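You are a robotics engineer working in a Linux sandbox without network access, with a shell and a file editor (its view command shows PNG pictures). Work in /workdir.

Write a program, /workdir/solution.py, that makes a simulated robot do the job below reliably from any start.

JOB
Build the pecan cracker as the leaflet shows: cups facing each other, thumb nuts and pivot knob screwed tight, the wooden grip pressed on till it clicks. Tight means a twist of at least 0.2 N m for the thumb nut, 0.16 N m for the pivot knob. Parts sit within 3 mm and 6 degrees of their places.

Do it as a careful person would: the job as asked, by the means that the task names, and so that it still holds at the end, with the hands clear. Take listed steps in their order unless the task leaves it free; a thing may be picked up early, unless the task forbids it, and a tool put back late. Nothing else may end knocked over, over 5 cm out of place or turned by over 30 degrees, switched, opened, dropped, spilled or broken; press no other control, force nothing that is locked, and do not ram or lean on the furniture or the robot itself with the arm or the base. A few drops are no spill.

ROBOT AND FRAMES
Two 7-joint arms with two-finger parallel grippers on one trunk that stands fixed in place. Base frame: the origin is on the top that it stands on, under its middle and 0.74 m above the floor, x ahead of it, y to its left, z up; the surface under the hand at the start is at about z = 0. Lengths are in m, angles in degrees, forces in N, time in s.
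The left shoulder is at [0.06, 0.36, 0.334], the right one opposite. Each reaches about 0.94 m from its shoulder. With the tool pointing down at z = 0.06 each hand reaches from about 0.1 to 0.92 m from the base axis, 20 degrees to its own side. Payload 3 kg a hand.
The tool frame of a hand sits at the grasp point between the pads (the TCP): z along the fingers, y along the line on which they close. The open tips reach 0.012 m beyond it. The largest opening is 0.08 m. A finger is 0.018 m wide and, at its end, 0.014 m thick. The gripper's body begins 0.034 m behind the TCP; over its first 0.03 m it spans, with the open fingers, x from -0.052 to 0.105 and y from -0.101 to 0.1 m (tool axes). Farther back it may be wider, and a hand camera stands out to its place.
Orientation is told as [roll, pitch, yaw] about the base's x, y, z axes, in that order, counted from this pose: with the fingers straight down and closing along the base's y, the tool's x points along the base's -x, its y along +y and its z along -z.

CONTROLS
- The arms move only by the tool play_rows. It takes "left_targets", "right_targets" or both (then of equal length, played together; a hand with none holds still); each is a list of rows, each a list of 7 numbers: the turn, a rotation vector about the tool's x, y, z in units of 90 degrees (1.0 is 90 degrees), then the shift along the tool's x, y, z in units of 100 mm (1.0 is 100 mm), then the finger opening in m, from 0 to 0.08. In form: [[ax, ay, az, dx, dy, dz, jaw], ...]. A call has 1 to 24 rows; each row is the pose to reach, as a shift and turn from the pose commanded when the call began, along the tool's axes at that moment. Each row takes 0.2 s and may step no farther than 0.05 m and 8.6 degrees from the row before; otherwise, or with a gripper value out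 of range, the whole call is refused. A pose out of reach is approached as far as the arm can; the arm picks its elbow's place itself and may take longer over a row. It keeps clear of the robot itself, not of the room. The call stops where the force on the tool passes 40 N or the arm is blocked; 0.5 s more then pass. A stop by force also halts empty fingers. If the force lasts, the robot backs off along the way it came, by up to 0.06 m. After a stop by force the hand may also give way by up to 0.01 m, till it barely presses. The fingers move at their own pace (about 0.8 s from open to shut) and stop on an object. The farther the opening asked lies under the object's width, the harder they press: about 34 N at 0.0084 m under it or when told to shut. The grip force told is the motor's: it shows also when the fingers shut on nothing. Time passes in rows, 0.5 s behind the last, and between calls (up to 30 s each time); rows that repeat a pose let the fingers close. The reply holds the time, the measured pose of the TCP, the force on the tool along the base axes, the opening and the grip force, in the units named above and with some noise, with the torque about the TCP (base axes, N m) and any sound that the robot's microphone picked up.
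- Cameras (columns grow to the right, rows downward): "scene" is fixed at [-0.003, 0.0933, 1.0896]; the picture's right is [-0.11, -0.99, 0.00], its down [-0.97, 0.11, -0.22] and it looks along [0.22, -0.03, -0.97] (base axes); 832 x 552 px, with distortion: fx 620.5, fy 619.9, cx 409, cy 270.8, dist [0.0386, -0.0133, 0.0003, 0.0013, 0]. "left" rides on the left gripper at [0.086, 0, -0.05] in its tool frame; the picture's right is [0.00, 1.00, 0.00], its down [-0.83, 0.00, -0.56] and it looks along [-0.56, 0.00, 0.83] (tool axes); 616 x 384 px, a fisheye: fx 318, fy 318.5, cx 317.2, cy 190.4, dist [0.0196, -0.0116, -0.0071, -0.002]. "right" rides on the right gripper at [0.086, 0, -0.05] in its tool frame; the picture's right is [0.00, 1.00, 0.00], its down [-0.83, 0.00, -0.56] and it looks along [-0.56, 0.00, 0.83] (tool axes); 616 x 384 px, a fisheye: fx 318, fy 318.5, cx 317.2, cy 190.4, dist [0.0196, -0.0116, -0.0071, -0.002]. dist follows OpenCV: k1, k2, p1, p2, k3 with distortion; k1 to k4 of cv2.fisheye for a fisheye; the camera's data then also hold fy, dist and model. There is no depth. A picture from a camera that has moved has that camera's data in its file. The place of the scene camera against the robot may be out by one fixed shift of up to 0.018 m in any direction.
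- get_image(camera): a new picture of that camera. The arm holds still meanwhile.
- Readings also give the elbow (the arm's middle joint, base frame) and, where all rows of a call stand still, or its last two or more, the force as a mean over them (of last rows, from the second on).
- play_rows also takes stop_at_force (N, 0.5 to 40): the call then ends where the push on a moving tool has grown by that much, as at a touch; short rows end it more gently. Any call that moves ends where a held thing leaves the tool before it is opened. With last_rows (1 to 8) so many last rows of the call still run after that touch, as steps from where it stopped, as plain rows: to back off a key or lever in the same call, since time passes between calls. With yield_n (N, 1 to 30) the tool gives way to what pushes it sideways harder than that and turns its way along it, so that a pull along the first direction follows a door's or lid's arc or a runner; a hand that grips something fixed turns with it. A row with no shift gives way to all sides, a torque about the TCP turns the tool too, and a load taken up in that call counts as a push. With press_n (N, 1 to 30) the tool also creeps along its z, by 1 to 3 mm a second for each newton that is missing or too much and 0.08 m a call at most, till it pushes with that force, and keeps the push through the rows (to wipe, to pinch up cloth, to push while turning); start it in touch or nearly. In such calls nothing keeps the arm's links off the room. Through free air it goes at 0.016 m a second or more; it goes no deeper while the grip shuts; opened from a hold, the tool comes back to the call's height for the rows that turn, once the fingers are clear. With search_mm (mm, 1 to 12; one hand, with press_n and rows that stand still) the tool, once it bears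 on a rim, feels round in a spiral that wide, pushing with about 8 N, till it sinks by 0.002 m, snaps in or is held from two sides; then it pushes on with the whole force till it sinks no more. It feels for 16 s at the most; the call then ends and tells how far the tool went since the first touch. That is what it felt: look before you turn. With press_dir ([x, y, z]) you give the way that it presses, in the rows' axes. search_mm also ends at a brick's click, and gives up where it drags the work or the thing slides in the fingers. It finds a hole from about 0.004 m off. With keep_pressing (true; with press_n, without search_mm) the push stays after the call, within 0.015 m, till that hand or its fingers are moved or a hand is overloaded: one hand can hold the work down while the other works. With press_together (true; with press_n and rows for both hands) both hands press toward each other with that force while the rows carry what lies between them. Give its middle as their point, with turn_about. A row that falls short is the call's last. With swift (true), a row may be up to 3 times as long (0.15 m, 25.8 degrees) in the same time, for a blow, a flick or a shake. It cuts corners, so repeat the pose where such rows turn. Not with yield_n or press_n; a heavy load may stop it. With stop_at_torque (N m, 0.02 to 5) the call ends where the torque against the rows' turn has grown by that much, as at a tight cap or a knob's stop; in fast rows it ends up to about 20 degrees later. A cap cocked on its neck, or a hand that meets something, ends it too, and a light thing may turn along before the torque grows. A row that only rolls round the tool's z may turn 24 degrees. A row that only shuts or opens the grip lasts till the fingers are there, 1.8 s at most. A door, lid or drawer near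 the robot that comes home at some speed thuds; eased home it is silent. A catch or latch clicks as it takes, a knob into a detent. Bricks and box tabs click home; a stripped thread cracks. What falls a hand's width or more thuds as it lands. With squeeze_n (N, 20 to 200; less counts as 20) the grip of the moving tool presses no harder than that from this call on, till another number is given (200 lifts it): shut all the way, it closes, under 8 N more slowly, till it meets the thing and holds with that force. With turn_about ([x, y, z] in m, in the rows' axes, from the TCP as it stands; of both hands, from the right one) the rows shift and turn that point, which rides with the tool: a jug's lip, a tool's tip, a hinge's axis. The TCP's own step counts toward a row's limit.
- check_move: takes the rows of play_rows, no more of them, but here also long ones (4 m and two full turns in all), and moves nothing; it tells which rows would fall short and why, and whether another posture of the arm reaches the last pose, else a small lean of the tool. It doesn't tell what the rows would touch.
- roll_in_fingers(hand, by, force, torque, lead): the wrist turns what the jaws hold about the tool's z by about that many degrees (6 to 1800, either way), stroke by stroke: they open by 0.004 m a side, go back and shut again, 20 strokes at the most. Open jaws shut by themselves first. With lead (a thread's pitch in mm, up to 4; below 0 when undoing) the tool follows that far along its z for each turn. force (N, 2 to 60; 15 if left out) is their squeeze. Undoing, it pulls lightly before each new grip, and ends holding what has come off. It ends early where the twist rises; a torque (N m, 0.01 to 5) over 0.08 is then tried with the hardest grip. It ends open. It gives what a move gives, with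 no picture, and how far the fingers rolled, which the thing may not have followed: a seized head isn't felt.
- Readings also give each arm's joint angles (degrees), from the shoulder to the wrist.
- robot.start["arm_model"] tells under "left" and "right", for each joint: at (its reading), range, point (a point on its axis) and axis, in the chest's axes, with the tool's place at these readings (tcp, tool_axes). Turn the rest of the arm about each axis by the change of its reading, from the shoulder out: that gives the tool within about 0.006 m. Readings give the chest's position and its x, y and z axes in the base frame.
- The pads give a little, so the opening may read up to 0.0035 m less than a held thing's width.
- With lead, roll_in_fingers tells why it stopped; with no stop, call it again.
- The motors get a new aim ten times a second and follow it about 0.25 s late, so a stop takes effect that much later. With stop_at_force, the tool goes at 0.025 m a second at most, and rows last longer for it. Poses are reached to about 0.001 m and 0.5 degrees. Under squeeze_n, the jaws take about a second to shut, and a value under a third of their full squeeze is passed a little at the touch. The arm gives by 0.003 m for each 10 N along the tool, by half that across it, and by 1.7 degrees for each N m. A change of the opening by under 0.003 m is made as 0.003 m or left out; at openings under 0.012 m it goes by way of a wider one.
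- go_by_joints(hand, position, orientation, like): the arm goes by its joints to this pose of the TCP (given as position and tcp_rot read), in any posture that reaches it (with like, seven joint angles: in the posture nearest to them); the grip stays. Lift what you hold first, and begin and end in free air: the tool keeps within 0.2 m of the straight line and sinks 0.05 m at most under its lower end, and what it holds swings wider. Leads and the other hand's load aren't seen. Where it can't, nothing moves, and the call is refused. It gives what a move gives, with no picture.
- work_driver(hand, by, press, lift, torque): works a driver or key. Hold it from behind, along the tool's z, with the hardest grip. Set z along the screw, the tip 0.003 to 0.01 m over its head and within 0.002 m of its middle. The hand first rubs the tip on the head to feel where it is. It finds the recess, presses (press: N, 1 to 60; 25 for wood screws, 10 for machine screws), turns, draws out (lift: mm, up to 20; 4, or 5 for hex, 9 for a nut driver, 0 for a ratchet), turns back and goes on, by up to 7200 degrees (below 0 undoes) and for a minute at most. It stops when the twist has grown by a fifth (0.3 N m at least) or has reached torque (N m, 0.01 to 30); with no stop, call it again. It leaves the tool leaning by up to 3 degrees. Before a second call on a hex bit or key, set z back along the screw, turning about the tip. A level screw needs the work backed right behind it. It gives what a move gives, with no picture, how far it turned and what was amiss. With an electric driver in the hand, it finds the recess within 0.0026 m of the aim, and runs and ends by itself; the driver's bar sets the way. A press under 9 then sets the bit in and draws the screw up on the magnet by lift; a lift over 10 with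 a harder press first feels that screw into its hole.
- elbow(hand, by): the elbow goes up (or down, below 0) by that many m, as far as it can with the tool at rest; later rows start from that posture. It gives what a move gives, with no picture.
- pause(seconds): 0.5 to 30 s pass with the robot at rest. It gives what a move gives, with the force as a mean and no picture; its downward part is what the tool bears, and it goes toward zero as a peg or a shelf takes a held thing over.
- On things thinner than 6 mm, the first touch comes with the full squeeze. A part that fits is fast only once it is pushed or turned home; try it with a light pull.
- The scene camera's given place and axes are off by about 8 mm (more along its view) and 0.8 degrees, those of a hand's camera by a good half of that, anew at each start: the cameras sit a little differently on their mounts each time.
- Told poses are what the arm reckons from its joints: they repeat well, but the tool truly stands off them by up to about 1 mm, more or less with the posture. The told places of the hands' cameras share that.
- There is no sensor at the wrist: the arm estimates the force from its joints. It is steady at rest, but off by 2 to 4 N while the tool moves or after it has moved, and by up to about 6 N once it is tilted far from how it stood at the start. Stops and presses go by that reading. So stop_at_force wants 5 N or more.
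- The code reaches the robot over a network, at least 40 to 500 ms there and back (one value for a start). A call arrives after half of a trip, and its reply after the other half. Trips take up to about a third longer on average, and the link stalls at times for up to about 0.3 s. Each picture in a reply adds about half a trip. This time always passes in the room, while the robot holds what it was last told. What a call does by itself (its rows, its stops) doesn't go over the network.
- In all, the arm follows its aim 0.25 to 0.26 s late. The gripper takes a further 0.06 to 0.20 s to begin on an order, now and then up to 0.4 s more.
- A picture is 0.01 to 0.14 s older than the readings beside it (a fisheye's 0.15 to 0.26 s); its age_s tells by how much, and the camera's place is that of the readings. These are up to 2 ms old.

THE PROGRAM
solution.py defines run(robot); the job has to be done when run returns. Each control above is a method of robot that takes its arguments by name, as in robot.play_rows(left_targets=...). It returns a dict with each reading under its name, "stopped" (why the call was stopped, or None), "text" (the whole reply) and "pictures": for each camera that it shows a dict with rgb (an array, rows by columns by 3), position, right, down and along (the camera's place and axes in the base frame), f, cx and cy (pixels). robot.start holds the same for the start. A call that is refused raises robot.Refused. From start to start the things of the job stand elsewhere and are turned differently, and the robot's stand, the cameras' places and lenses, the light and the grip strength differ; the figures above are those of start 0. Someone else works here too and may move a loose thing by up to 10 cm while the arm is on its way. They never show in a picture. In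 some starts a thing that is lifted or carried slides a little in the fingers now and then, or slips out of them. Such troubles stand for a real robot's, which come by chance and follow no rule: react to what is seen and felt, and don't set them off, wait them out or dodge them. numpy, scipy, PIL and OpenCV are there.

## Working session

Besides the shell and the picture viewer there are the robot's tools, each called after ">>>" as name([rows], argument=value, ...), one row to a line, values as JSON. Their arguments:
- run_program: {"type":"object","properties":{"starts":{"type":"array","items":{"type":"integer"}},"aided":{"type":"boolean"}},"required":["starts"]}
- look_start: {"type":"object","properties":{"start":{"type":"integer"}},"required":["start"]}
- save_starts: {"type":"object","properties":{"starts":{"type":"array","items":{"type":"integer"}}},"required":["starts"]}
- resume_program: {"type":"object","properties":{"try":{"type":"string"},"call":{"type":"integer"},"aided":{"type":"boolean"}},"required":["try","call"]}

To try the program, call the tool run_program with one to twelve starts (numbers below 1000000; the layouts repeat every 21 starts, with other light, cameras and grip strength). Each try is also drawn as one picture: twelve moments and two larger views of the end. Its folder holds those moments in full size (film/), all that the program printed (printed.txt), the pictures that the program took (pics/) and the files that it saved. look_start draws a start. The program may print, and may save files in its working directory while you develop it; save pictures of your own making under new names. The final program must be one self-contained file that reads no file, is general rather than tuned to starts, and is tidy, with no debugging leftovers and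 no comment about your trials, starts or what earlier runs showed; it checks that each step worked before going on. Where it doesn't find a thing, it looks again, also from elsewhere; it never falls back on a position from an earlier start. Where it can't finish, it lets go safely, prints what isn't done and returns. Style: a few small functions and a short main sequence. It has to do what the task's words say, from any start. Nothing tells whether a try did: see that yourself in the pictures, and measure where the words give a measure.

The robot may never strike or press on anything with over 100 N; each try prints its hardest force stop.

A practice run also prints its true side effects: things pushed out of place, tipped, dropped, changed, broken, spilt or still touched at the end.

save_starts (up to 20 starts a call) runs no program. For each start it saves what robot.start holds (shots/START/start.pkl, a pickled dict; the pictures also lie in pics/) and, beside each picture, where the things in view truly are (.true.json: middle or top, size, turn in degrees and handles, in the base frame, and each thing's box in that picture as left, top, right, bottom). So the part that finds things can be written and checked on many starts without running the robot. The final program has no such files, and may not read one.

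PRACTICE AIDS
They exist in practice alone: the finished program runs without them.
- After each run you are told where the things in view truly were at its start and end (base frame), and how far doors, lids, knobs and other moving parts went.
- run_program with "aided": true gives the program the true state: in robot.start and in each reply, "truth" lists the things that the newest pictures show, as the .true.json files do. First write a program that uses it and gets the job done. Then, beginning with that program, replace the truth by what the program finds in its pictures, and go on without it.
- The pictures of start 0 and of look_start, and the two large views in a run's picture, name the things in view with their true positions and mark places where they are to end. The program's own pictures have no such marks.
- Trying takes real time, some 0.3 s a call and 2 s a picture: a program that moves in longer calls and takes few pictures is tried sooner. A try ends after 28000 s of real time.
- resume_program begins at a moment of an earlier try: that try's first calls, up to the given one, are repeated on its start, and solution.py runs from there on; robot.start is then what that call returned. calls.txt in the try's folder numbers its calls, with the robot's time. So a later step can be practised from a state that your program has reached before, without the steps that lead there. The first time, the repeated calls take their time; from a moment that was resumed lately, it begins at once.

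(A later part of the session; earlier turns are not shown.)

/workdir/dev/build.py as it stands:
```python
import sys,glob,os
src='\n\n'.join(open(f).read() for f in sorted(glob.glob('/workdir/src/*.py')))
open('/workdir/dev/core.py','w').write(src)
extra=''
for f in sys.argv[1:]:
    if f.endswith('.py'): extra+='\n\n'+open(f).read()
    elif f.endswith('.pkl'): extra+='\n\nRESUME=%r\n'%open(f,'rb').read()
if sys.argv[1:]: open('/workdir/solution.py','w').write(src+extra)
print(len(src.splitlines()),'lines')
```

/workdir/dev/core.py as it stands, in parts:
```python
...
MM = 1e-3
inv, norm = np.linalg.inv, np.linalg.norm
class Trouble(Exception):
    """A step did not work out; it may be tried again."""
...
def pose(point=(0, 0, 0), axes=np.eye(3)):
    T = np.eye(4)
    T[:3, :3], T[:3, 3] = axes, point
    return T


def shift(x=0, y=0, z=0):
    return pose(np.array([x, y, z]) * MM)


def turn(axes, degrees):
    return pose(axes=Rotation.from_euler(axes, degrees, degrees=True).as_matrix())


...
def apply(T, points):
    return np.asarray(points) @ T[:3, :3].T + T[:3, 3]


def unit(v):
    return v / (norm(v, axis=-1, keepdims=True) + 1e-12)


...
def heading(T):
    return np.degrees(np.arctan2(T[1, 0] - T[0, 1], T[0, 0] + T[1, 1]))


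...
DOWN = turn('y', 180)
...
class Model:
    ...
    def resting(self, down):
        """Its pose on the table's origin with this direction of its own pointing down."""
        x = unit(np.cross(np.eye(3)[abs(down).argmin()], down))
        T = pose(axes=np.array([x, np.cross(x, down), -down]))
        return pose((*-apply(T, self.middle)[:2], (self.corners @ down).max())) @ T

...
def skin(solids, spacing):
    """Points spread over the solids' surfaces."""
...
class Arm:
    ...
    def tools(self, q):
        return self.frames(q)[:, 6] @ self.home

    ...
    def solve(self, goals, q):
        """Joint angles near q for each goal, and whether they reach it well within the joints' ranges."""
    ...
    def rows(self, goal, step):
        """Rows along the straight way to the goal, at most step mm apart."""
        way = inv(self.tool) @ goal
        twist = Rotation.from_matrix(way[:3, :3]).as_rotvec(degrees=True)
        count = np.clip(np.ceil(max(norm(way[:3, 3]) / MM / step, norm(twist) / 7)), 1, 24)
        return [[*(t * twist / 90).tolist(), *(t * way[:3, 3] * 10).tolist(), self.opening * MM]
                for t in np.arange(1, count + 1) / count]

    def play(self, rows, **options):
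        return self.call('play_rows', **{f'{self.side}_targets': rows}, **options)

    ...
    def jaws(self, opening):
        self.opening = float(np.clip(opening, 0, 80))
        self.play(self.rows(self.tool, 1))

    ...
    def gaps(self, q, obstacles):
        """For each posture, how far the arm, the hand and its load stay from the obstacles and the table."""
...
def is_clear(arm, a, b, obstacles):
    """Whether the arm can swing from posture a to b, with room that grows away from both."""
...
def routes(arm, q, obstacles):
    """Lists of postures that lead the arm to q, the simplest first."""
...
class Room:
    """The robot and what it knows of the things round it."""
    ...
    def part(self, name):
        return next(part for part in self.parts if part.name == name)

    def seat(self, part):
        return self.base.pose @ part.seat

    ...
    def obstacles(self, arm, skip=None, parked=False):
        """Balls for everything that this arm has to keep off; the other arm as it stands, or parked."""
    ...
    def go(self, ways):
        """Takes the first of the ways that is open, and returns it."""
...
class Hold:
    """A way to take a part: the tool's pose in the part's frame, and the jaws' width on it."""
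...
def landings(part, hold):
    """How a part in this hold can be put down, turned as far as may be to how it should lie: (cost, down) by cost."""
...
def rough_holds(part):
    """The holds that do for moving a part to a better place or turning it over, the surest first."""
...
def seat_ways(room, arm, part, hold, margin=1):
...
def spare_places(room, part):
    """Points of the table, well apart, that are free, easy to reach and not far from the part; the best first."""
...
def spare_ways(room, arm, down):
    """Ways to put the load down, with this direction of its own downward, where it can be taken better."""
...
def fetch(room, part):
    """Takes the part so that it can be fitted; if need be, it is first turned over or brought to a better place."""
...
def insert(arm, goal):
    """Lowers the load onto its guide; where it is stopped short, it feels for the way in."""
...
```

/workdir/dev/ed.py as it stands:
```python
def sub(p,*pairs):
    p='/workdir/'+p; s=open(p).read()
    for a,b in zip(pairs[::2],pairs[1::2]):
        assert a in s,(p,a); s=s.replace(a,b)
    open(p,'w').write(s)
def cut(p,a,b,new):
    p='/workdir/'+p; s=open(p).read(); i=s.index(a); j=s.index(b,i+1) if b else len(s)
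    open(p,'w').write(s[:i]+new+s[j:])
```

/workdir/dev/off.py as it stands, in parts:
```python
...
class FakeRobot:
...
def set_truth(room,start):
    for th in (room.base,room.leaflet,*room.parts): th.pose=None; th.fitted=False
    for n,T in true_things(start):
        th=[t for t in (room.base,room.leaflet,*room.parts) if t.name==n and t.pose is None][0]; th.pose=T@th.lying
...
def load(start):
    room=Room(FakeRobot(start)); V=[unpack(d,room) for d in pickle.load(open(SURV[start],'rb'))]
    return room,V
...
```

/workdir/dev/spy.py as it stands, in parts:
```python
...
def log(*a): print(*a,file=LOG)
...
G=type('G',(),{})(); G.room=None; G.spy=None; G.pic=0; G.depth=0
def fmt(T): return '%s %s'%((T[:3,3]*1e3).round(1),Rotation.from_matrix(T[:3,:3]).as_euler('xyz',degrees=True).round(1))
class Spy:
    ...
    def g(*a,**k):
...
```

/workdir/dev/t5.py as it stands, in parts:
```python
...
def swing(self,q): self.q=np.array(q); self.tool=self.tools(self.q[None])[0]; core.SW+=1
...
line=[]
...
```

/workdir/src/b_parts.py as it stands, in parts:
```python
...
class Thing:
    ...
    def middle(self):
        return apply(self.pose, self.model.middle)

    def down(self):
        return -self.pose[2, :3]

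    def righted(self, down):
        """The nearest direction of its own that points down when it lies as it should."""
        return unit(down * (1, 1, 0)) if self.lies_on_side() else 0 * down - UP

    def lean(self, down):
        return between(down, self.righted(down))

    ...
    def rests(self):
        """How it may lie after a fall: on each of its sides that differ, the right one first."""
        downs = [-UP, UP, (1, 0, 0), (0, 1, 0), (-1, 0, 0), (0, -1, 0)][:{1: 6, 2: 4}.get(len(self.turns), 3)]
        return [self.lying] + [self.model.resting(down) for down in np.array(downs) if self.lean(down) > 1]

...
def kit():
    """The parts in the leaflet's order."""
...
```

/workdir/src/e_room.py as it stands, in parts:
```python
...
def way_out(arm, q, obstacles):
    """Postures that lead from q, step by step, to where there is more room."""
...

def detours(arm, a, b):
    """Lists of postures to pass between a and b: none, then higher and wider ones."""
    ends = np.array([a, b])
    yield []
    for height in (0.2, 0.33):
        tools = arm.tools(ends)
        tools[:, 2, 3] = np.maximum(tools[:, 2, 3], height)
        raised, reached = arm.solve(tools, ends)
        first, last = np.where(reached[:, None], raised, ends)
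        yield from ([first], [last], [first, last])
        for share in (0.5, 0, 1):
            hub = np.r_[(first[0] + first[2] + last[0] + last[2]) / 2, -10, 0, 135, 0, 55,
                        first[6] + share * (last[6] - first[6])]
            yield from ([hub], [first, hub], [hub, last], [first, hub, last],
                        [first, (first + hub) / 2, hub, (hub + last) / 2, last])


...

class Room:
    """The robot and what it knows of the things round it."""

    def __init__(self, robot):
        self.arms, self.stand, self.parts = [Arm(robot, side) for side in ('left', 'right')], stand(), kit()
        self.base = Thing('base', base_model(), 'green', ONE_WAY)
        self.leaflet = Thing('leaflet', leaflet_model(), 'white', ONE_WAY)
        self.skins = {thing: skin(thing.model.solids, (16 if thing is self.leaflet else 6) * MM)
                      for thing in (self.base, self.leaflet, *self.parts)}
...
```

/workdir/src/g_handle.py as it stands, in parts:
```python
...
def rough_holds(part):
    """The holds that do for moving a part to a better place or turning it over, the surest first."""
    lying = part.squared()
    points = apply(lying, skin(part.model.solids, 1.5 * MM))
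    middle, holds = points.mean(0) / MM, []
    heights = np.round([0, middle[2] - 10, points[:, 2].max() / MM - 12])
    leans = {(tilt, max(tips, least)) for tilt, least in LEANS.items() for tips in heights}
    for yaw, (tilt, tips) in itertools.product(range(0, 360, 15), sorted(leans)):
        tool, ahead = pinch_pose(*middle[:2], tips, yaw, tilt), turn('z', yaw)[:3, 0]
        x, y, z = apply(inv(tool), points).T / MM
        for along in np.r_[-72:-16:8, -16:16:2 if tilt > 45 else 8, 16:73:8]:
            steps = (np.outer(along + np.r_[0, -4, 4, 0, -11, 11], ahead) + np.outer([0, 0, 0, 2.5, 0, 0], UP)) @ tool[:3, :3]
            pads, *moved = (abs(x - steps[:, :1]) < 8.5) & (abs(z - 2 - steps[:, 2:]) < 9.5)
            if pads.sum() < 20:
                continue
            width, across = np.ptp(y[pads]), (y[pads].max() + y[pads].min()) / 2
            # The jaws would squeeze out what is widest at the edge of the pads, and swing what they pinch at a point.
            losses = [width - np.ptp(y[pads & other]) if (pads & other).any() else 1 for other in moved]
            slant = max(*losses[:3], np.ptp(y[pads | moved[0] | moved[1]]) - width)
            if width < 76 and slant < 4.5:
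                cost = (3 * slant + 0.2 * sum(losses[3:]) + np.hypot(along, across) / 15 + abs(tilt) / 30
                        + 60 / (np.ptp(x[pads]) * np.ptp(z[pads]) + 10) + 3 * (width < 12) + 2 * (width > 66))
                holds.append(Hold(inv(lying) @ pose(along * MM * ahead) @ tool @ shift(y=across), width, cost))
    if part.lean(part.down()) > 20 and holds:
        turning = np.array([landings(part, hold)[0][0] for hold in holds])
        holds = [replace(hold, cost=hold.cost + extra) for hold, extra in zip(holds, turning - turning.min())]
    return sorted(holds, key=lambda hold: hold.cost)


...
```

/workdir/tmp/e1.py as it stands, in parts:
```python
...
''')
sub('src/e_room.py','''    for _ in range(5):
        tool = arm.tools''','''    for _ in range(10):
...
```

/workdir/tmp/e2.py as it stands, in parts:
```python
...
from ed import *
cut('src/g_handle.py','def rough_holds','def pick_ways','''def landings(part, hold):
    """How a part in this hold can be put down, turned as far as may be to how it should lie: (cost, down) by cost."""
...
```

```bash
cd /workdir/dev && export OPENBLAS_NUM_THREADS=1 && cat > t23.py <<'E'
from t5 import *
import t5
from scipy.spatial import ConvexHull
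def tumble(part):
    """rolls the convex hull to rest"""
    P=skin(part.model.solids,1.5*MM); c=P.mean(0); H=part.model.corners; d=part.down()
    for _ in range(3000):
        tip=H[(H@d).argmax()]-c; g=tip-(tip@d)*d
        d=unit(d-0.002*unit(g))
    return d
def seek(room,part):
    d=tumble(part); R=Rotation.align_vectors([part.down()],[d])[0].as_matrix()
    m=part.middle(); T=part.pose@pose(axes=R); T[:2,3]+=(m-apply(T,part.model.middle))[:2]; T[2,3]-=apply(T,part.model.corners)[:,2].min()
    line.append('(lean %.0f->%.0f)'%(part.lean(part.down()),part.lean(d)))
    if part.lean(d)<1.5: T=pose(T[:3,3])@turn('z',heading(T@inv(part.model.resting(part.righted(d)))))@pose(axes=part.model.resting(part.righted(d))[:3,:3])
    part.pose=T
core.seek=seek
def set_aside(room,arm):
    L=landings(arm.load,Hold(inv(arm.held),arm.width))
    options=(spare_ways(room,arm,down) for _,down in L[:15:3])
    s=room.go(next(filter(None,options),[])); p=arm.load; p.pose=s.hold; arm.load=None; arm.width+=10
    h=core.LAST; e=Rotation.from_matrix((h.goal@DOWN)[:3,:3]).as_euler('xyz',degrees=True)[1]; e2=Rotation.from_matrix((s.goal@DOWN)[:3,:3]).as_euler('xyz',degrees=True)[1]
    line.append(f'[{arm.side[0]}{h.cost:.1f} w{h.hold.width:.0f} t{e:.0f}>t{e2:.0f} {s.cost:.1f} fall{apply(s.goal@arm.held,p.model.corners)[:,2].min()*1e3:.0f}]')
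core.set_aside=set_aside
if __name__=='__main__':
  for pi in map(int,sys.argv[1:]):
    for k in range(1,len(kit()[pi].rests())):
        room=Room(FakeRobot(4)); set_truth(room,4); line.clear(); t0=time.time()
        for a in room.arms: a.swing(a.rest)
        for p in room.parts[:pi]: p.pose=room.seat(p); p.fitted=True
        p=room.parts[pi]; pt=next(spare_places(room,p)); p.pose=pose(pt)@turn('z',40)@p.rests()[k]; d=p.down()
        seek(room,p)
        try: arm=fetch(room,p); line.append('OK %.1f'%core.LAST.cost)
        except Trouble as e: line.append(f'!!{e}')
        print(p.name,d.round(),*line,'%.0fs'%(time.time()-t0),flush=True)
E
(timeout 570 python3 t23.py 0 2 4 7 9 11 > ../tmp/t5a.txt 2>&1 & timeout 570 python3 t23.py 1 3 12 10 8 > ../tmp/t5b.txt 2>&1; wait; cat ../tmp/t5a.txt ../tmp/t5b.txt)
```

```text
shell pan [-0. -0.  1.] (lean 180->180) [l2.1 w48 t-25>t69 3.0 fall-0] (lean 86->85) [r3.4 w50 t-25>t54 1.9 fall-0] (lean 6->0) OK 2.1 12s
shell pan [ 1. -0. -0.] (lean 90->85) DRAG-pan[r0.4] (lean 85->85) DRAG-pan[r0.4] (lean 85->85) DRAG-pan[r0.4] (lean 85->85) DRAG-pan[r0.5] (lean 85->85) DRAG-pan[l0.4] (lean 85->85) !!the place is out of reach 195s
shell pan [-0.  1. -0.] (lean 90->85) [l3.0 w50 t50>t-35 2.5 fall11] (lean 0->0) OK 2.1 7s
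ram [-0. -0.  1.] (lean 180->169) [r1.4 w18 t-25>t69 1.5 fall0] (lean 75->0) OK 1.4 6s
ram [ 1. -0. -0.] (lean 90->90) [r3.0 w18 t-25>t57 1.2 fall-0] (lean 8->0) OK 1.0 5s
ram [-0.  1. -0.] (lean 90->90) DRAG-ram[r0.5] (lean 90->90) DRAG-ram[r0.5] (lean 90->90) DRAG-ram[r0.6] (lean 90->90) DRAG-ram[l0.5] (lean 90->90) DRAG-ram[l0.7] (lean 90->90) !!the place is out of reach 120s
ram [-1. -0. -0.] (lean 90->90) [r2.8 w18 t-25>t57 1.3 fall-0] (lean 8->0) OK 1.4 4s
ram [-0. -1. -0.] (lean 90->90) DRAG-ram[r0.5] (lean 90->90) DRAG-ram[r0.5] (lean 90->90) DRAG-ram[l0.5] (lean 90->90) DRAG-ram[r0.6] (lean 90->90) DRAG-ram[l0.6] (lean 90->90) !!the place is out of reach 129s
thumb nut [-0. -0.  1.] (lean 180->180) [r4.3 w26 t-25>t51 1.0 fall0] (lean 104->90) [r5.1 w25 t-25>t51 0.9 fall0] (lean 14->0) OK 2.0 18s
thumb nut [ 1. -0. -0.] (lean 90->90) [r4.6 w25 t-25>t51 0.8 fall-0] (lean 14->0) OK 2.0 11s
spacer [-0. -0.  1.] (lean 180->180) [r3.9 w28 t57>t-30 0.5 fall0] (lean 93->90) [r5.0 w28 t-25>t48 0.7 fall0] (lean 17->0) OK 0.8 12s
spacer [ 1. -0. -0.] (lean 90->90) [r4.0 w28 t-25>t54 1.0 fall0] (lean 11->0) OK 0.7 8s
anvil [-0. -0.  1.] (lean 180->180) [r3.4 w40 t-25>t60 1.2 fall0] (lean 95->90) [l4.4 w40 t-25>t65 3.3 fall-0] (lean 0->0) OK 0.3 13s
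anvil [ 1. -0. -0.] (lean 90->90) [r2.6 w40 t-25>t65 3.5 fall-0] (lean 0->0) !!there is no free way for the arm 7s
anvil [-0.  1. -0.] (lean 90->90) [r2.8 w50 t-25>t60 2.5 fall0] (lean 5->0) OK 1.2 5s
anvil [-1. -0. -0.] (lean 90->90) [r2.5 w40 t-25>t65 3.8 fall-0] (lean 0->0) OK 0.2 5s
anvil [-0. -1. -0.] (lean 90->90) [r2.9 w50 t-25>t60 2.5 fall-0] (lean 5->0) OK 1.0 5s
keeper plate [-0. -0.  1.] (lean 180->180) [r3.4 w30 t-15>t69 2.0 fall-0] (lean 96->180) [l3.8 w30 t-15>t69 1.9 fall0] (lean 96->180) [r3.4 w30 t-15>t69 2.5 fall0] (lean 96->180) [l3.4 w30 t-15>t69 2.3 fall0] (lean 96->180) [r3.6 w30 t-15>t69 3.2 fall0] (lean 96->180) !!the place is out of reach 23s
keeper plate [ 1. -0. -0.] (lean 90->90) DRAG-plat[r0.5] (lean 90->90) DRAG-plat[r0.5] (lean 90->90) DRAG-plat[r0.6] (lean 90->90) DRAG-plat[l0.5] (lean 90->90) DRAG-plat[l0.6] (lean 90->90) !!the place is out of reach 151s
keeper plate [-0.  1. -0.] (lean 90->90) [r3.6 w30 t-25>t54 1.0 fall-0] (lean 11->0) OK 1.2 4s
shell guard [-0. -0.  1.] (lean 180->180) [r3.8 w41 t-15>t69 4.2 fall-0] (lean 96->90) [r1.9 w41 t-25>t65 4.1 fall-0] (lean 0->0) OK 0.8 18s
shell guard [ 1. -0. -0.] (lean 90->90) [r3.6 w14 t-15>t75 4.2 fall-0] (lean 0->0) OK 0.8 12s
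shell guard [-0.  1. -0.] (lean 90->90) [r1.6 w41 t-25>t65 3.4 fall-0] (lean 0->0) OK 0.8 9s
toggle link [-0. -0.  1.] (lean 180->180) [r3.5 w20 t-15>t69 2.5 fall0] (lean 96->90) [l4.0 w20 t-25>t54 1.8 fall1] (lean 11->0) OK 0.5 10s
toggle link [ 1. -0. -0.] (lean 90->90) [r5.0 w20 t-25>t54 1.1 fall1] (lean 11->0) OK 1.8 4s
toggle link [-0.  1. -0.] (lean 90->90) DRAG-link[r1.0] (lean 90->90) DRAG-link[l1.0] (lean 90->90) DRAG-link[r0.9] (lean 90->90) DRAG-link[l1.1] (lean 90->90) DRAG-link[l1.3] (lean 90->90) !!the place is out of reach 136s
lever [-0. -0.  1.] (lean 180->180) [r1.6 w16 t-25>t78 0.8 fall0] (lean 77->0) [r0.7 w16 t-0>t0 0.8 fall0] OK 0.5 11s
lever [ 1. -0. -0.] (lean 90->90) DRAG-leve[r1.4] (lean 90->90) DRAG-leve[r1.6] (lean 90->90) DRAG-leve[l1.8] (lean 90->90) DRAG-leve[l2.0] (lean 90->90) DRAG-leve[l1.7] (lean 90->90) !!the place is out of reach 136s
```

```bash
cd /workdir/dev && export OPENBLAS_NUM_THREADS=1 && cat > t24.py <<'E'
from t23 import *
def whynot(arm,a,b,ob):
    q=np.linspace(a,b,3+int(abs(b-a).max()/4)); P=arm.tools(q)[:,:3,3]; st=np.linspace(P[0],P[-1],30); g=arm.gaps(q,ob)
    return 'dev %.2f sink %.2f gap %.3f at %d/%d (%.3f %.3f)'%(cdist(P,st).min(1).max(),P[[0,-1],2].min()-P[:,2].min(),g.min(),g.argmin(),len(g),g[0],g[-1])
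_travel=Room.travel
def travel(self,arm,q):
    try: return _travel(self,arm,q)
    except Trouble:
        ob=self.obstacles(arm); print('FAIL',arm.side,arm.q.round(),fmt(arm.tool@DOWN),'->',q.round(),arm.gaps(np.array([arm.q,q]),ob))
        for R in list(routes(arm,q,ob))[::3]: print('  ',len(R),[(i,whynot(arm,a,b,ob)) for i,(a,b) in enumerate(zip(R,R[1:])) if not is_clear(arm,a,b,ob)])
        raise
Room.travel=travel
def setup(pi,k):
    room=Room(FakeRobot(4)); set_truth(room,4); line.clear()
    for a in room.arms: a.swing(a.rest)
    for p in room.parts[:pi]: p.pose=room.seat(p); p.fitted=True
    p=room.parts[pi]; pt=next(spare_places(room,p)); p.pose=pose(pt)@turn('z',40)@p.rests()[k]; seek(room,p); return room,p
if __name__=='__main__':
    room,p=setup(1,2)
    try: fetch(room,p)
    except Trouble: pass
    for pi,k in ((2,3),(8,2)):
        room,p=setup(pi,k)
        for h in rough_holds(p)[:5]: print(p.name,round(h.cost,1),round(h.width),fmt(h.tool),'land %.1f'%landings(p,h)[0][0])
E
python3 t24.py 2>&1 | cut -c1-220
```

```text
FAIL right [ 94.  61. -32.  79. -27.  82. -50.] [415.7 165.1  97.5] [ -0.   64.9 130. ] -> [-21. -31.   0. 136.   0.  75. -21.] [0.03 0.1 ]
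   2 [(0, 'dev 0.16 sink 0.00 gap -0.010 at 8/31 (0.025 0.100)')]
   6 [(3, 'dev 0.22 sink 0.00 gap 0.003 at 6/30 (0.031 0.100)')]
   6 [(2, 'dev 0.11 sink 0.00 gap -0.026 at 10/24 (0.060 0.099)')]
   8 [(3, 'dev 0.10 sink 0.00 gap -0.015 at 10/23 (0.031 0.099)')]
   7 [(2, 'dev 0.11 sink 0.00 gap -0.027 at 10/24 (0.060 0.093)')]
   7 [(3, 'dev 0.10 sink 0.00 gap -0.013 at 9/23 (0.031 0.116)')]
   6 [(2, 'dev 0.23 sink 0.00 gap -0.017 at 6/29 (0.060 0.100)')]
   6 [(2, 'dev 0.11 sink 0.00 gap -0.029 at 9/24 (0.060 0.092)')]
   7 [(2, 'dev 0.11 sink 0.00 gap -0.026 at 9/24 (0.060 0.115)')]
ram 9.4 8 [34.8 -7.1 34. ] [180.  -75.   89.9] land 1.7
ram 10.9 8 [34.8 -5.1 34. ] [180.  -90.   89.9] land 4.2
ram 11.7 8 [34.8 -9.1 34. ] [180.  -90.   89.9] land 4.0
ram 13.9 7 [34.8 -7.1 42. ] [180.  -75.   89.9] land 0.7
ram 14.1 8 [34.8 -7.1 34. ] [-180.    75.   -90.1] land 6.4
lever 8.7 66 [ -1.5 -13.6  16.4] [134.  -68.9  41. ] land 3.3
lever 8.7 66 [  0.4 -13.7  16.4] [ 90. -75.  87.] land 4.0
lever 8.7 66 [  1.4 -13.7  16.4] [ 90. -75.  87.] land 4.0
lever 9.0 66 [ -0.5 -13.6  16.4] [134.  -68.9  41. ] land 3.3
lever 9.5 65 [ -2.5 -14.3  12.3] [-140.8   37.8 -156.4] land 5.4
```

```bash
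cd /workdir && export OPENBLAS_NUM_THREADS=1 && python3 - <<'E'
import sys; sys.path.insert(0,'dev')
from ed import *
cut('src/e_room.py','def detours(arm, a, b):','class Room:','''def drawn_in(a, b, share=0.5):
    """A high posture near the shoulder, on the way between two others."""
    return np.r_[(a[0] + a[2] + b[0] + b[2]) / 2, -10, 0, 135, 0, 55, a[6] + share * (b[6] - a[6])]


def detours(arm, a, b):
    """Lists of postures to pass between a and b: none, then higher and wider ones."""
    ends = np.array([a, b])
    yield []
    for height in (0.2, 0.33):
        tools = arm.tools(ends)
        tools[:, 2, 3] = np.maximum(tools[:, 2, 3], height)
        raised, reached = arm.solve(tools, ends)
        first, last = np.where(reached[:, None], raised, ends)
        yield from ([first], [last], [first, last])
        for hub in (drawn_in(first, last, share) for share in (0.5, 0, 1)):
            yield from ([hub], [first, hub], [hub, last], [first, hub, last])


def wanderings(arm, out, back, obstacles):
    """Routes that join two trees of random free swings, grown from the ends of both trails."""
    random, trees = np.random.default_rng(0), ([out], [back])
    for side in (0, 1) * 150:
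        end = trees[side][0][-1]
        aim = (end + drawn_in(end, trees[1 - side][0][-1])) / 2 + random.normal(size=7) * (35, 25, 30, 25, 50, 30, 50)
        aim = np.clip(aim, *(arm.limits + ((10,), (-10,))))
        trail = min(trees[side], key=lambda trail: norm(trail[-1] - aim))
        step = trail[-1] + (aim - trail[-1]) * min(1, 40 / abs(aim - trail[-1]).max())
        if arm.gaps(step[None], obstacles) > 0.03 and is_clear(arm, trail[-1], step, obstacles):
            trees[side].append(trail + [step])
            for other in sorted(trees[1 - side], key=lambda trail: norm(trail[-1] - step))[:2]:
                if is_clear(arm, step, other[-1], obstacles):
                    yield (trees[side][-1] + other[::-1])[::1 - 2 * side]


def routes(arm, q, obstacles):
    """Lists of postures that lead the arm to q, the simplest first."""
    def joined(out, back, count):
        for via in itertools.islice(detours(arm, out[-1], back[-1]), count):
            if not via or arm.gaps(np.array(via), obstacles).min() > 0.015:
                yield out + via + back[::-1]

    if arm.gaps(arm.q[None], obstacles) > 0:
        yield from joined([arm.q], [q], 4)
    out, back = (way_out(arm, end, obstacles) for end in (arm.q, q))
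    yield from joined(out, back, None)
    yield from wanderings(arm, out, back, obstacles)


''')
E
python3 dev/build.py && cd dev && cat > t25.py <<'E'
from t24 import *
_w=core.wanderings
def wanderings(arm,out,back,ob):
    t=time.time()
    for R in _w(arm,out,back,ob):
        print('wander',arm.side,len(R),'%.1fs'%(time.time()-t))
        for q in R: print('   ',q.round(),fmt(arm.tools(q[None])[0]@DOWN))
        yield R
core.wanderings=wanderings
room,p=setup(1,2); fetch(room,p); print(line)
room=Room(FakeRobot(7)); set_truth(room,7); line.clear()
for a in room.arms: a.swing(a.rest)
for p in room.parts[:3]: p.pose=room.seat(p); p.fitted=True
fetch(room,room.parts[3]); print(line)
E
python3 t25.py 2>&1 | cut -c1-200
```

```text
1785 lines
wander right 7 0.1s
    [ 94.  61. -32.  79. -27.  82. -50.] [415.7 165.1  97.5] [ -0.   64.9 130. ]
    [ 89.  68. -32.  65. -26.  87. -54.] [444.  193.4  97.5] [ -0.   64.9 130. ]
    [ 84.  74. -33.  50. -25.  93. -59.] [467.1 216.5 120.6] [ -0.   64.9 130. ]
    [ 67.  49. -13.  75. -33.  89. -19.] [516.9 114.5 170.4] [-32.3  43.4  72.4]
    [  2. -37. -21. 130.  -0.  36. -35.] [ 518.2 -547.   615.8] [-21.6 -47.   23.9]
    [-23. -34.  -3. 138.  -2.  76. -25.] [ 391.7 -528.3  420. ] [0. 0. 0.]
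    [-21. -31.   0. 136.   0.  75. -21.] [ 420. -500.  420.] [0. 0. 0.]
['(lean 90->90)', '[r2.6 w40 t-25>t65 3.5 fall-0]', '(lean 0->0)']
wander right 10 0.1s
    [-21. -31.   0. 136.   0.  75. -21.] [ 420. -500.  420.] [ 0. -0.  0.]
    [-23. -34.  -3. 138.  -2.  76. -25.] [ 391.7 -528.3  420. ] [-0. -0.  0.]
    [-13. -30.   6. 139. -13.  76.  15.] [ 427.2 -447.3  397.6] [-16.    1.  -19.1]
    [ 56.   9. -10. 144. -47. -20.  77.] [358.5 109.9 224.9] [ 33.1 -27.9  11.8]
    [ 23.  -8.  22. 149. -79. -20.  81.] [289.5  74.1 286.2] [ 17.8 -41.1  43.8]
    [  23.   -3.   21.  141. -119.  -20.   66.] [276.6  41.3 246.9] [-19.5 -29.8 110. ]
    [   4.   10.   53.  154. -159.  -17.   85.] [128.9 -97.2 109.2] [ -0. -15. 132.]
    [  16.   15.   46.  155. -159.  -10.   88.] [100.6 -97.2  80.9] [ -0. -15. 132.]
    [  19.   13.   50.  158. -154.   -8.   91.] [ 60.6 -97.2  80.9] [ -0. -15. 132.]
    [  25.   12.   52.  159. -149.   -5.   93.] [ 20.6 -97.2  80.9] [  0. -15. 132.]
['[r6.9 w30 t-15>t-15 1.9 fall-0]']
```

```bash
cd /workdir && export OPENBLAS_NUM_THREADS=1 && python3 - <<'E'
import sys; sys.path.insert(0,'dev')
from ed import *
sub('src/g_handle.py','''        holds = [replace(hold, cost=hold.cost + extra) for hold, extra in zip(holds, turning - turning.min())]
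''','''        turning -= np.clip((part.lean(part.down()) - 80) / 6, 0, turning.min())
        holds = [replace(hold, cost=hold.cost / 2 + extra) for hold, extra in zip(holds, turning)]
''')
E
python3 dev/build.py && cd dev && (timeout 570 python3 t23.py 2 4 9 11 7 > ../tmp/t5a.txt 2>&1 & timeout 570 python3 t23.py 8 1 12 > ../tmp/t5b.txt 2>&1; wait; cat ../tmp/t5a.txt ../tmp/t5b.txt)
```

```text
1786 lines
ram [-0. -0.  1.] (lean 180->169) [r0.9 w18 t-25>t69 1.5 fall0] (lean 75->0) OK 1.4 6s
ram [ 1. -0. -0.] (lean 90->90) [l1.9 w18 t57>t-33 1.5 fall7] (lean 0->0) OK 1.4 5s
ram [-0.  1. -0.] (lean 90->90) [r6.6 w8 t-15>t54 0.5 fall0] (lean 21->0) OK 1.1 6s
ram [-1. -0. -0.] (lean 90->90) [l1.5 w18 t57>t-33 1.6 fall7] (lean 0->0) OK 1.1 5s
ram [-0. -1. -0.] (lean 90->90) [r6.1 w8 t-15>t54 0.5 fall-0] (lean 21->0) OK 1.0 7s
thumb nut [-0. -0.  1.] (lean 180->180) [l3.4 w26 t50>t-30 0.5 fall-0] (lean 100->90) [r3.7 w25 t-25>t51 0.8 fall0] (lean 14->0) OK 2.1 18s
thumb nut [ 1. -0. -0.] (lean 90->90) [r3.7 w25 t-25>t51 0.8 fall-0] (lean 14->0) OK 2.0 11s
pivot knob [-0. -0.  1.] (lean 180->180) [r2.6 w33 t-25>t60 1.9 fall0] (lean 95->90) [r6.6 w33 t-15>t54 1.1 fall0] (lean 21->0) OK 2.7 20s
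pivot knob [ 1. -0. -0.] (lean 90->90) [r3.4 w33 t54>t-36 2.9 fall7] (lean 0->0) OK 2.6 12s
grip [-0. -0. -1.] (lean 90->90) [r2.0 w28 t57>t-33 1.6 fall7] (lean 0->13) OK 1.6 10s
grip [-0. -0.  1.] (lean 90->90) [r2.3 w28 t57>t-33 2.0 fall7] (lean 0->13) OK 2.0 11s
spacer [-0. -0.  1.] (lean 180->180) [r2.7 w28 t57>t-30 0.5 fall0] (lean 93->90) [r4.1 w28 t-15>t63 2.6 fall1] (lean 12->0) OK 0.8 12s
spacer [ 1. -0. -0.] (lean 90->90) [r2.8 w28 t-25>t60 1.6 fall0] (lean 5->0) OK 0.7 8s
lever [-0. -0.  1.] (lean 180->180) [r1.1 w16 t-25>t78 0.8 fall0] (lean 77->0) [r0.7 w16 t-0>t0 0.8 fall0] OK 0.5 11s
lever [ 1. -0. -0.] (lean 90->90) [r6.2 w66 t-15>t75 5.3 fall0] (lean 15->0) [r0.7 w16 t-0>t-0 0.8 fall0] OK 0.5 12s
lever [-0.  1. -0.] (lean 90->90) [r6.5 w66 t-15>t75 5.4 fall-0] (lean 15->0) [r0.6 w16 t0>t0 0.7 fall0] OK 0.5 11s
lever [-1. -0. -0.] (lean 90->90) [r6.5 w66 t-15>t75 5.4 fall0] (lean 15->0) [r0.6 w16 t-0>t-0 0.7 fall0] OK 0.5 11s
lever [-0. -1. -0.] (lean 90->90) [r6.1 w30 t-15>t66 3.6 fall-0] (lean 9->0) [r0.5 w16 t-0>t-0 0.7 fall0] OK 0.5 10s
anvil [-0. -0.  1.] (lean 180->180) [r2.3 w40 t-25>t60 1.2 fall0] (lean 95->90) [l3.4 w40 t-25>t65 3.3 fall-0] (lean 0->0) OK 0.3 13s
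anvil [ 1. -0. -0.] (lean 90->90) [r1.5 w40 t-25>t65 3.5 fall-0] (lean 0->0) OK 0.3 7s
anvil [-0.  1. -0.] (lean 90->90) [l1.8 w50 t50>t-40 0.6 fall9] (lean 0->0) OK 0.2 5s
anvil [-1. -0. -0.] (lean 90->90) [r1.5 w40 t-25>t65 3.8 fall-0] (lean 0->0) OK 0.2 5s
anvil [-0. -1. -0.] (lean 90->90) [l2.4 w50 t50>t-40 0.4 fall9] (lean 0->0) OK 0.2 5s
shell guard [-0. -0.  1.] (lean 180->180) [r2.2 w41 t-25>t78 1.6 fall-0] (lean 77->90) [l1.1 w41 t-25>t65 3.2 fall-0] (lean 0->0) OK 0.8 14s
shell guard [ 1. -0. -0.] (lean 90->90) [r2.2 w14 t-15>t75 4.2 fall-0] (lean 0->0) OK 0.8 12s
shell guard [-0.  1. -0.] (lean 90->90) [r1.0 w41 t-25>t65 3.4 fall-0] (lean 0->0) OK 0.8 8s
```

```bash
cd /workdir && cat > dev/x_drop.py <<'E'
G.rng=None; G.dropped=set()
def _rng():
    if G.rng is None: G.rng=np.random.default_rng(int(abs(G.spy.start['left_position'][0])*1e4))
    return G.rng
def _drop(arm,move=None):
    G.dropped.add(arm.load); log('@@ DROP',arm.load.name,(arm.tool[:3,3]*1e3).round())
    arm.opening=min(80,arm.width+12)
    if move is None: arm.play(arm.rows(arm.tool,1))
    else: arm.play(arm.rows(pose(move)@arm.tool,20))
    arm.robot.pause(seconds=1.5)
    if arm.tool[2,3]<0.12: arm.play(arm.rows(shift(z=30)@arm.tool,20))
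    arm.jaws(0)
    raise Trouble('drop test: still held')
_lift=lift
def lift(arm,mm):
    _lift(arm,mm); r=_rng()
    if arm.load and arm.load not in G.dropped and r.random()<0.22:
        if r.random()<0.7:
            q,ok=arm.solve((shift(z=20)@arm.tool@turn('xy',(r.uniform(-25,25),r.uniform(-35,35))))[None],arm.q[None])
            if ok[0] and is_clear(arm,arm.q,q[0],G.room.obstacles(arm)) and arm.gaps(q,G.room.obstacles(arm))>0.02: arm.swing(q[0])
        _drop(arm)
_aim=aim
def aim(room,arm):
    r=_rng()
    if arm.load not in G.dropped and r.random()<0.15:
        w=room.go(seat_ways(room,arm,arm.load,Hold(inv(arm.held),arm.width),-1))
        T=shift(*r.uniform(-35,35,2),15)@arm.tool
        q,ok=arm.solve(T[None],arm.q[None])
        if ok[0] and arm.gaps(q,room.obstacles(arm))>0.015: arm.swing(q[0])
        _drop(arm)
    return _aim(room,arm)
E
python3 dev/build.py dev/spy.py dev/x_drop.py; cat dev/sum.sh dev/lg.sh
```

```text
1786 lines
#!/bin/bash
# sum.sh run : troubles and oddities
for d in /workdir/runs/$1*; do echo "== $(basename $d) $(grep -h '^real' $d/log.txt)"; grep -h "^# .* install\|^# .* true_up\|MEASURED\|!!\|heard\|limit at\|REFUSED\|left the tool\|Error\|search_mm\|blocked" $d/log.txt | python3 -c "
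import sys,re
last=None;n=''
out=[]
for l in sys.stdin:
    if 'REFUSED' in l: continue
    l=l.strip()
    if l.startswith('#'): n=l.split()[1]; continue
    if l.startswith('MEASURED'):
        m=re.search(r'([\d.]+) mm ([\d.]+) deg',l); t=re.search(r'TRUE \[(.*)\] yaw (\S+) tilt (\S+)',l)
        big=float(m[1])>1.4 or float(m[2])>1.5 or (t and (max(abs(float(x)) for x in t[1].split())>1.6 or float(t[3])>1))
        if not big: continue
    if l.startswith('!!'):
        k=l.split(' : ')[-1]
        if k==last: continue
        last=k
    else: last=None
    if l.startswith('>'): l=re.sub(r'@.*?T -?[\d.]+','',l); l=re.sub(r'\{.*\}','{}',l)
    out.append(n+' '+l[:150])
print(*out[:14],sep=chr(10))
"; done
#!/bin/bash
# lg.sh run [pattern to start from]
f=$(ls -d /workdir/runs/$1* | head -1)/log.txt
sed -n "/${2:-.}/,\$p" $f | grep -v "^    look\|go_by_joints   @" | sed -e 's/stopped in row \([0-9]*\) ([a-z]* hand): the force on the tool changed by as much as was asked; the commanded pose now lies on the row.s line, as far along as the tool got/TOUCH/' -e "s/{'stop_at_force': 8}/sf/" -e 's/play_rows //' -e 's/  */ /g' | sed -e "s/stops so far: [0-9]*, the hardest at [0-9]* N//" | grep -v '^ File\|^ [~^]*$' | cut -c1-${W:-420} | head -${N:-150}
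```

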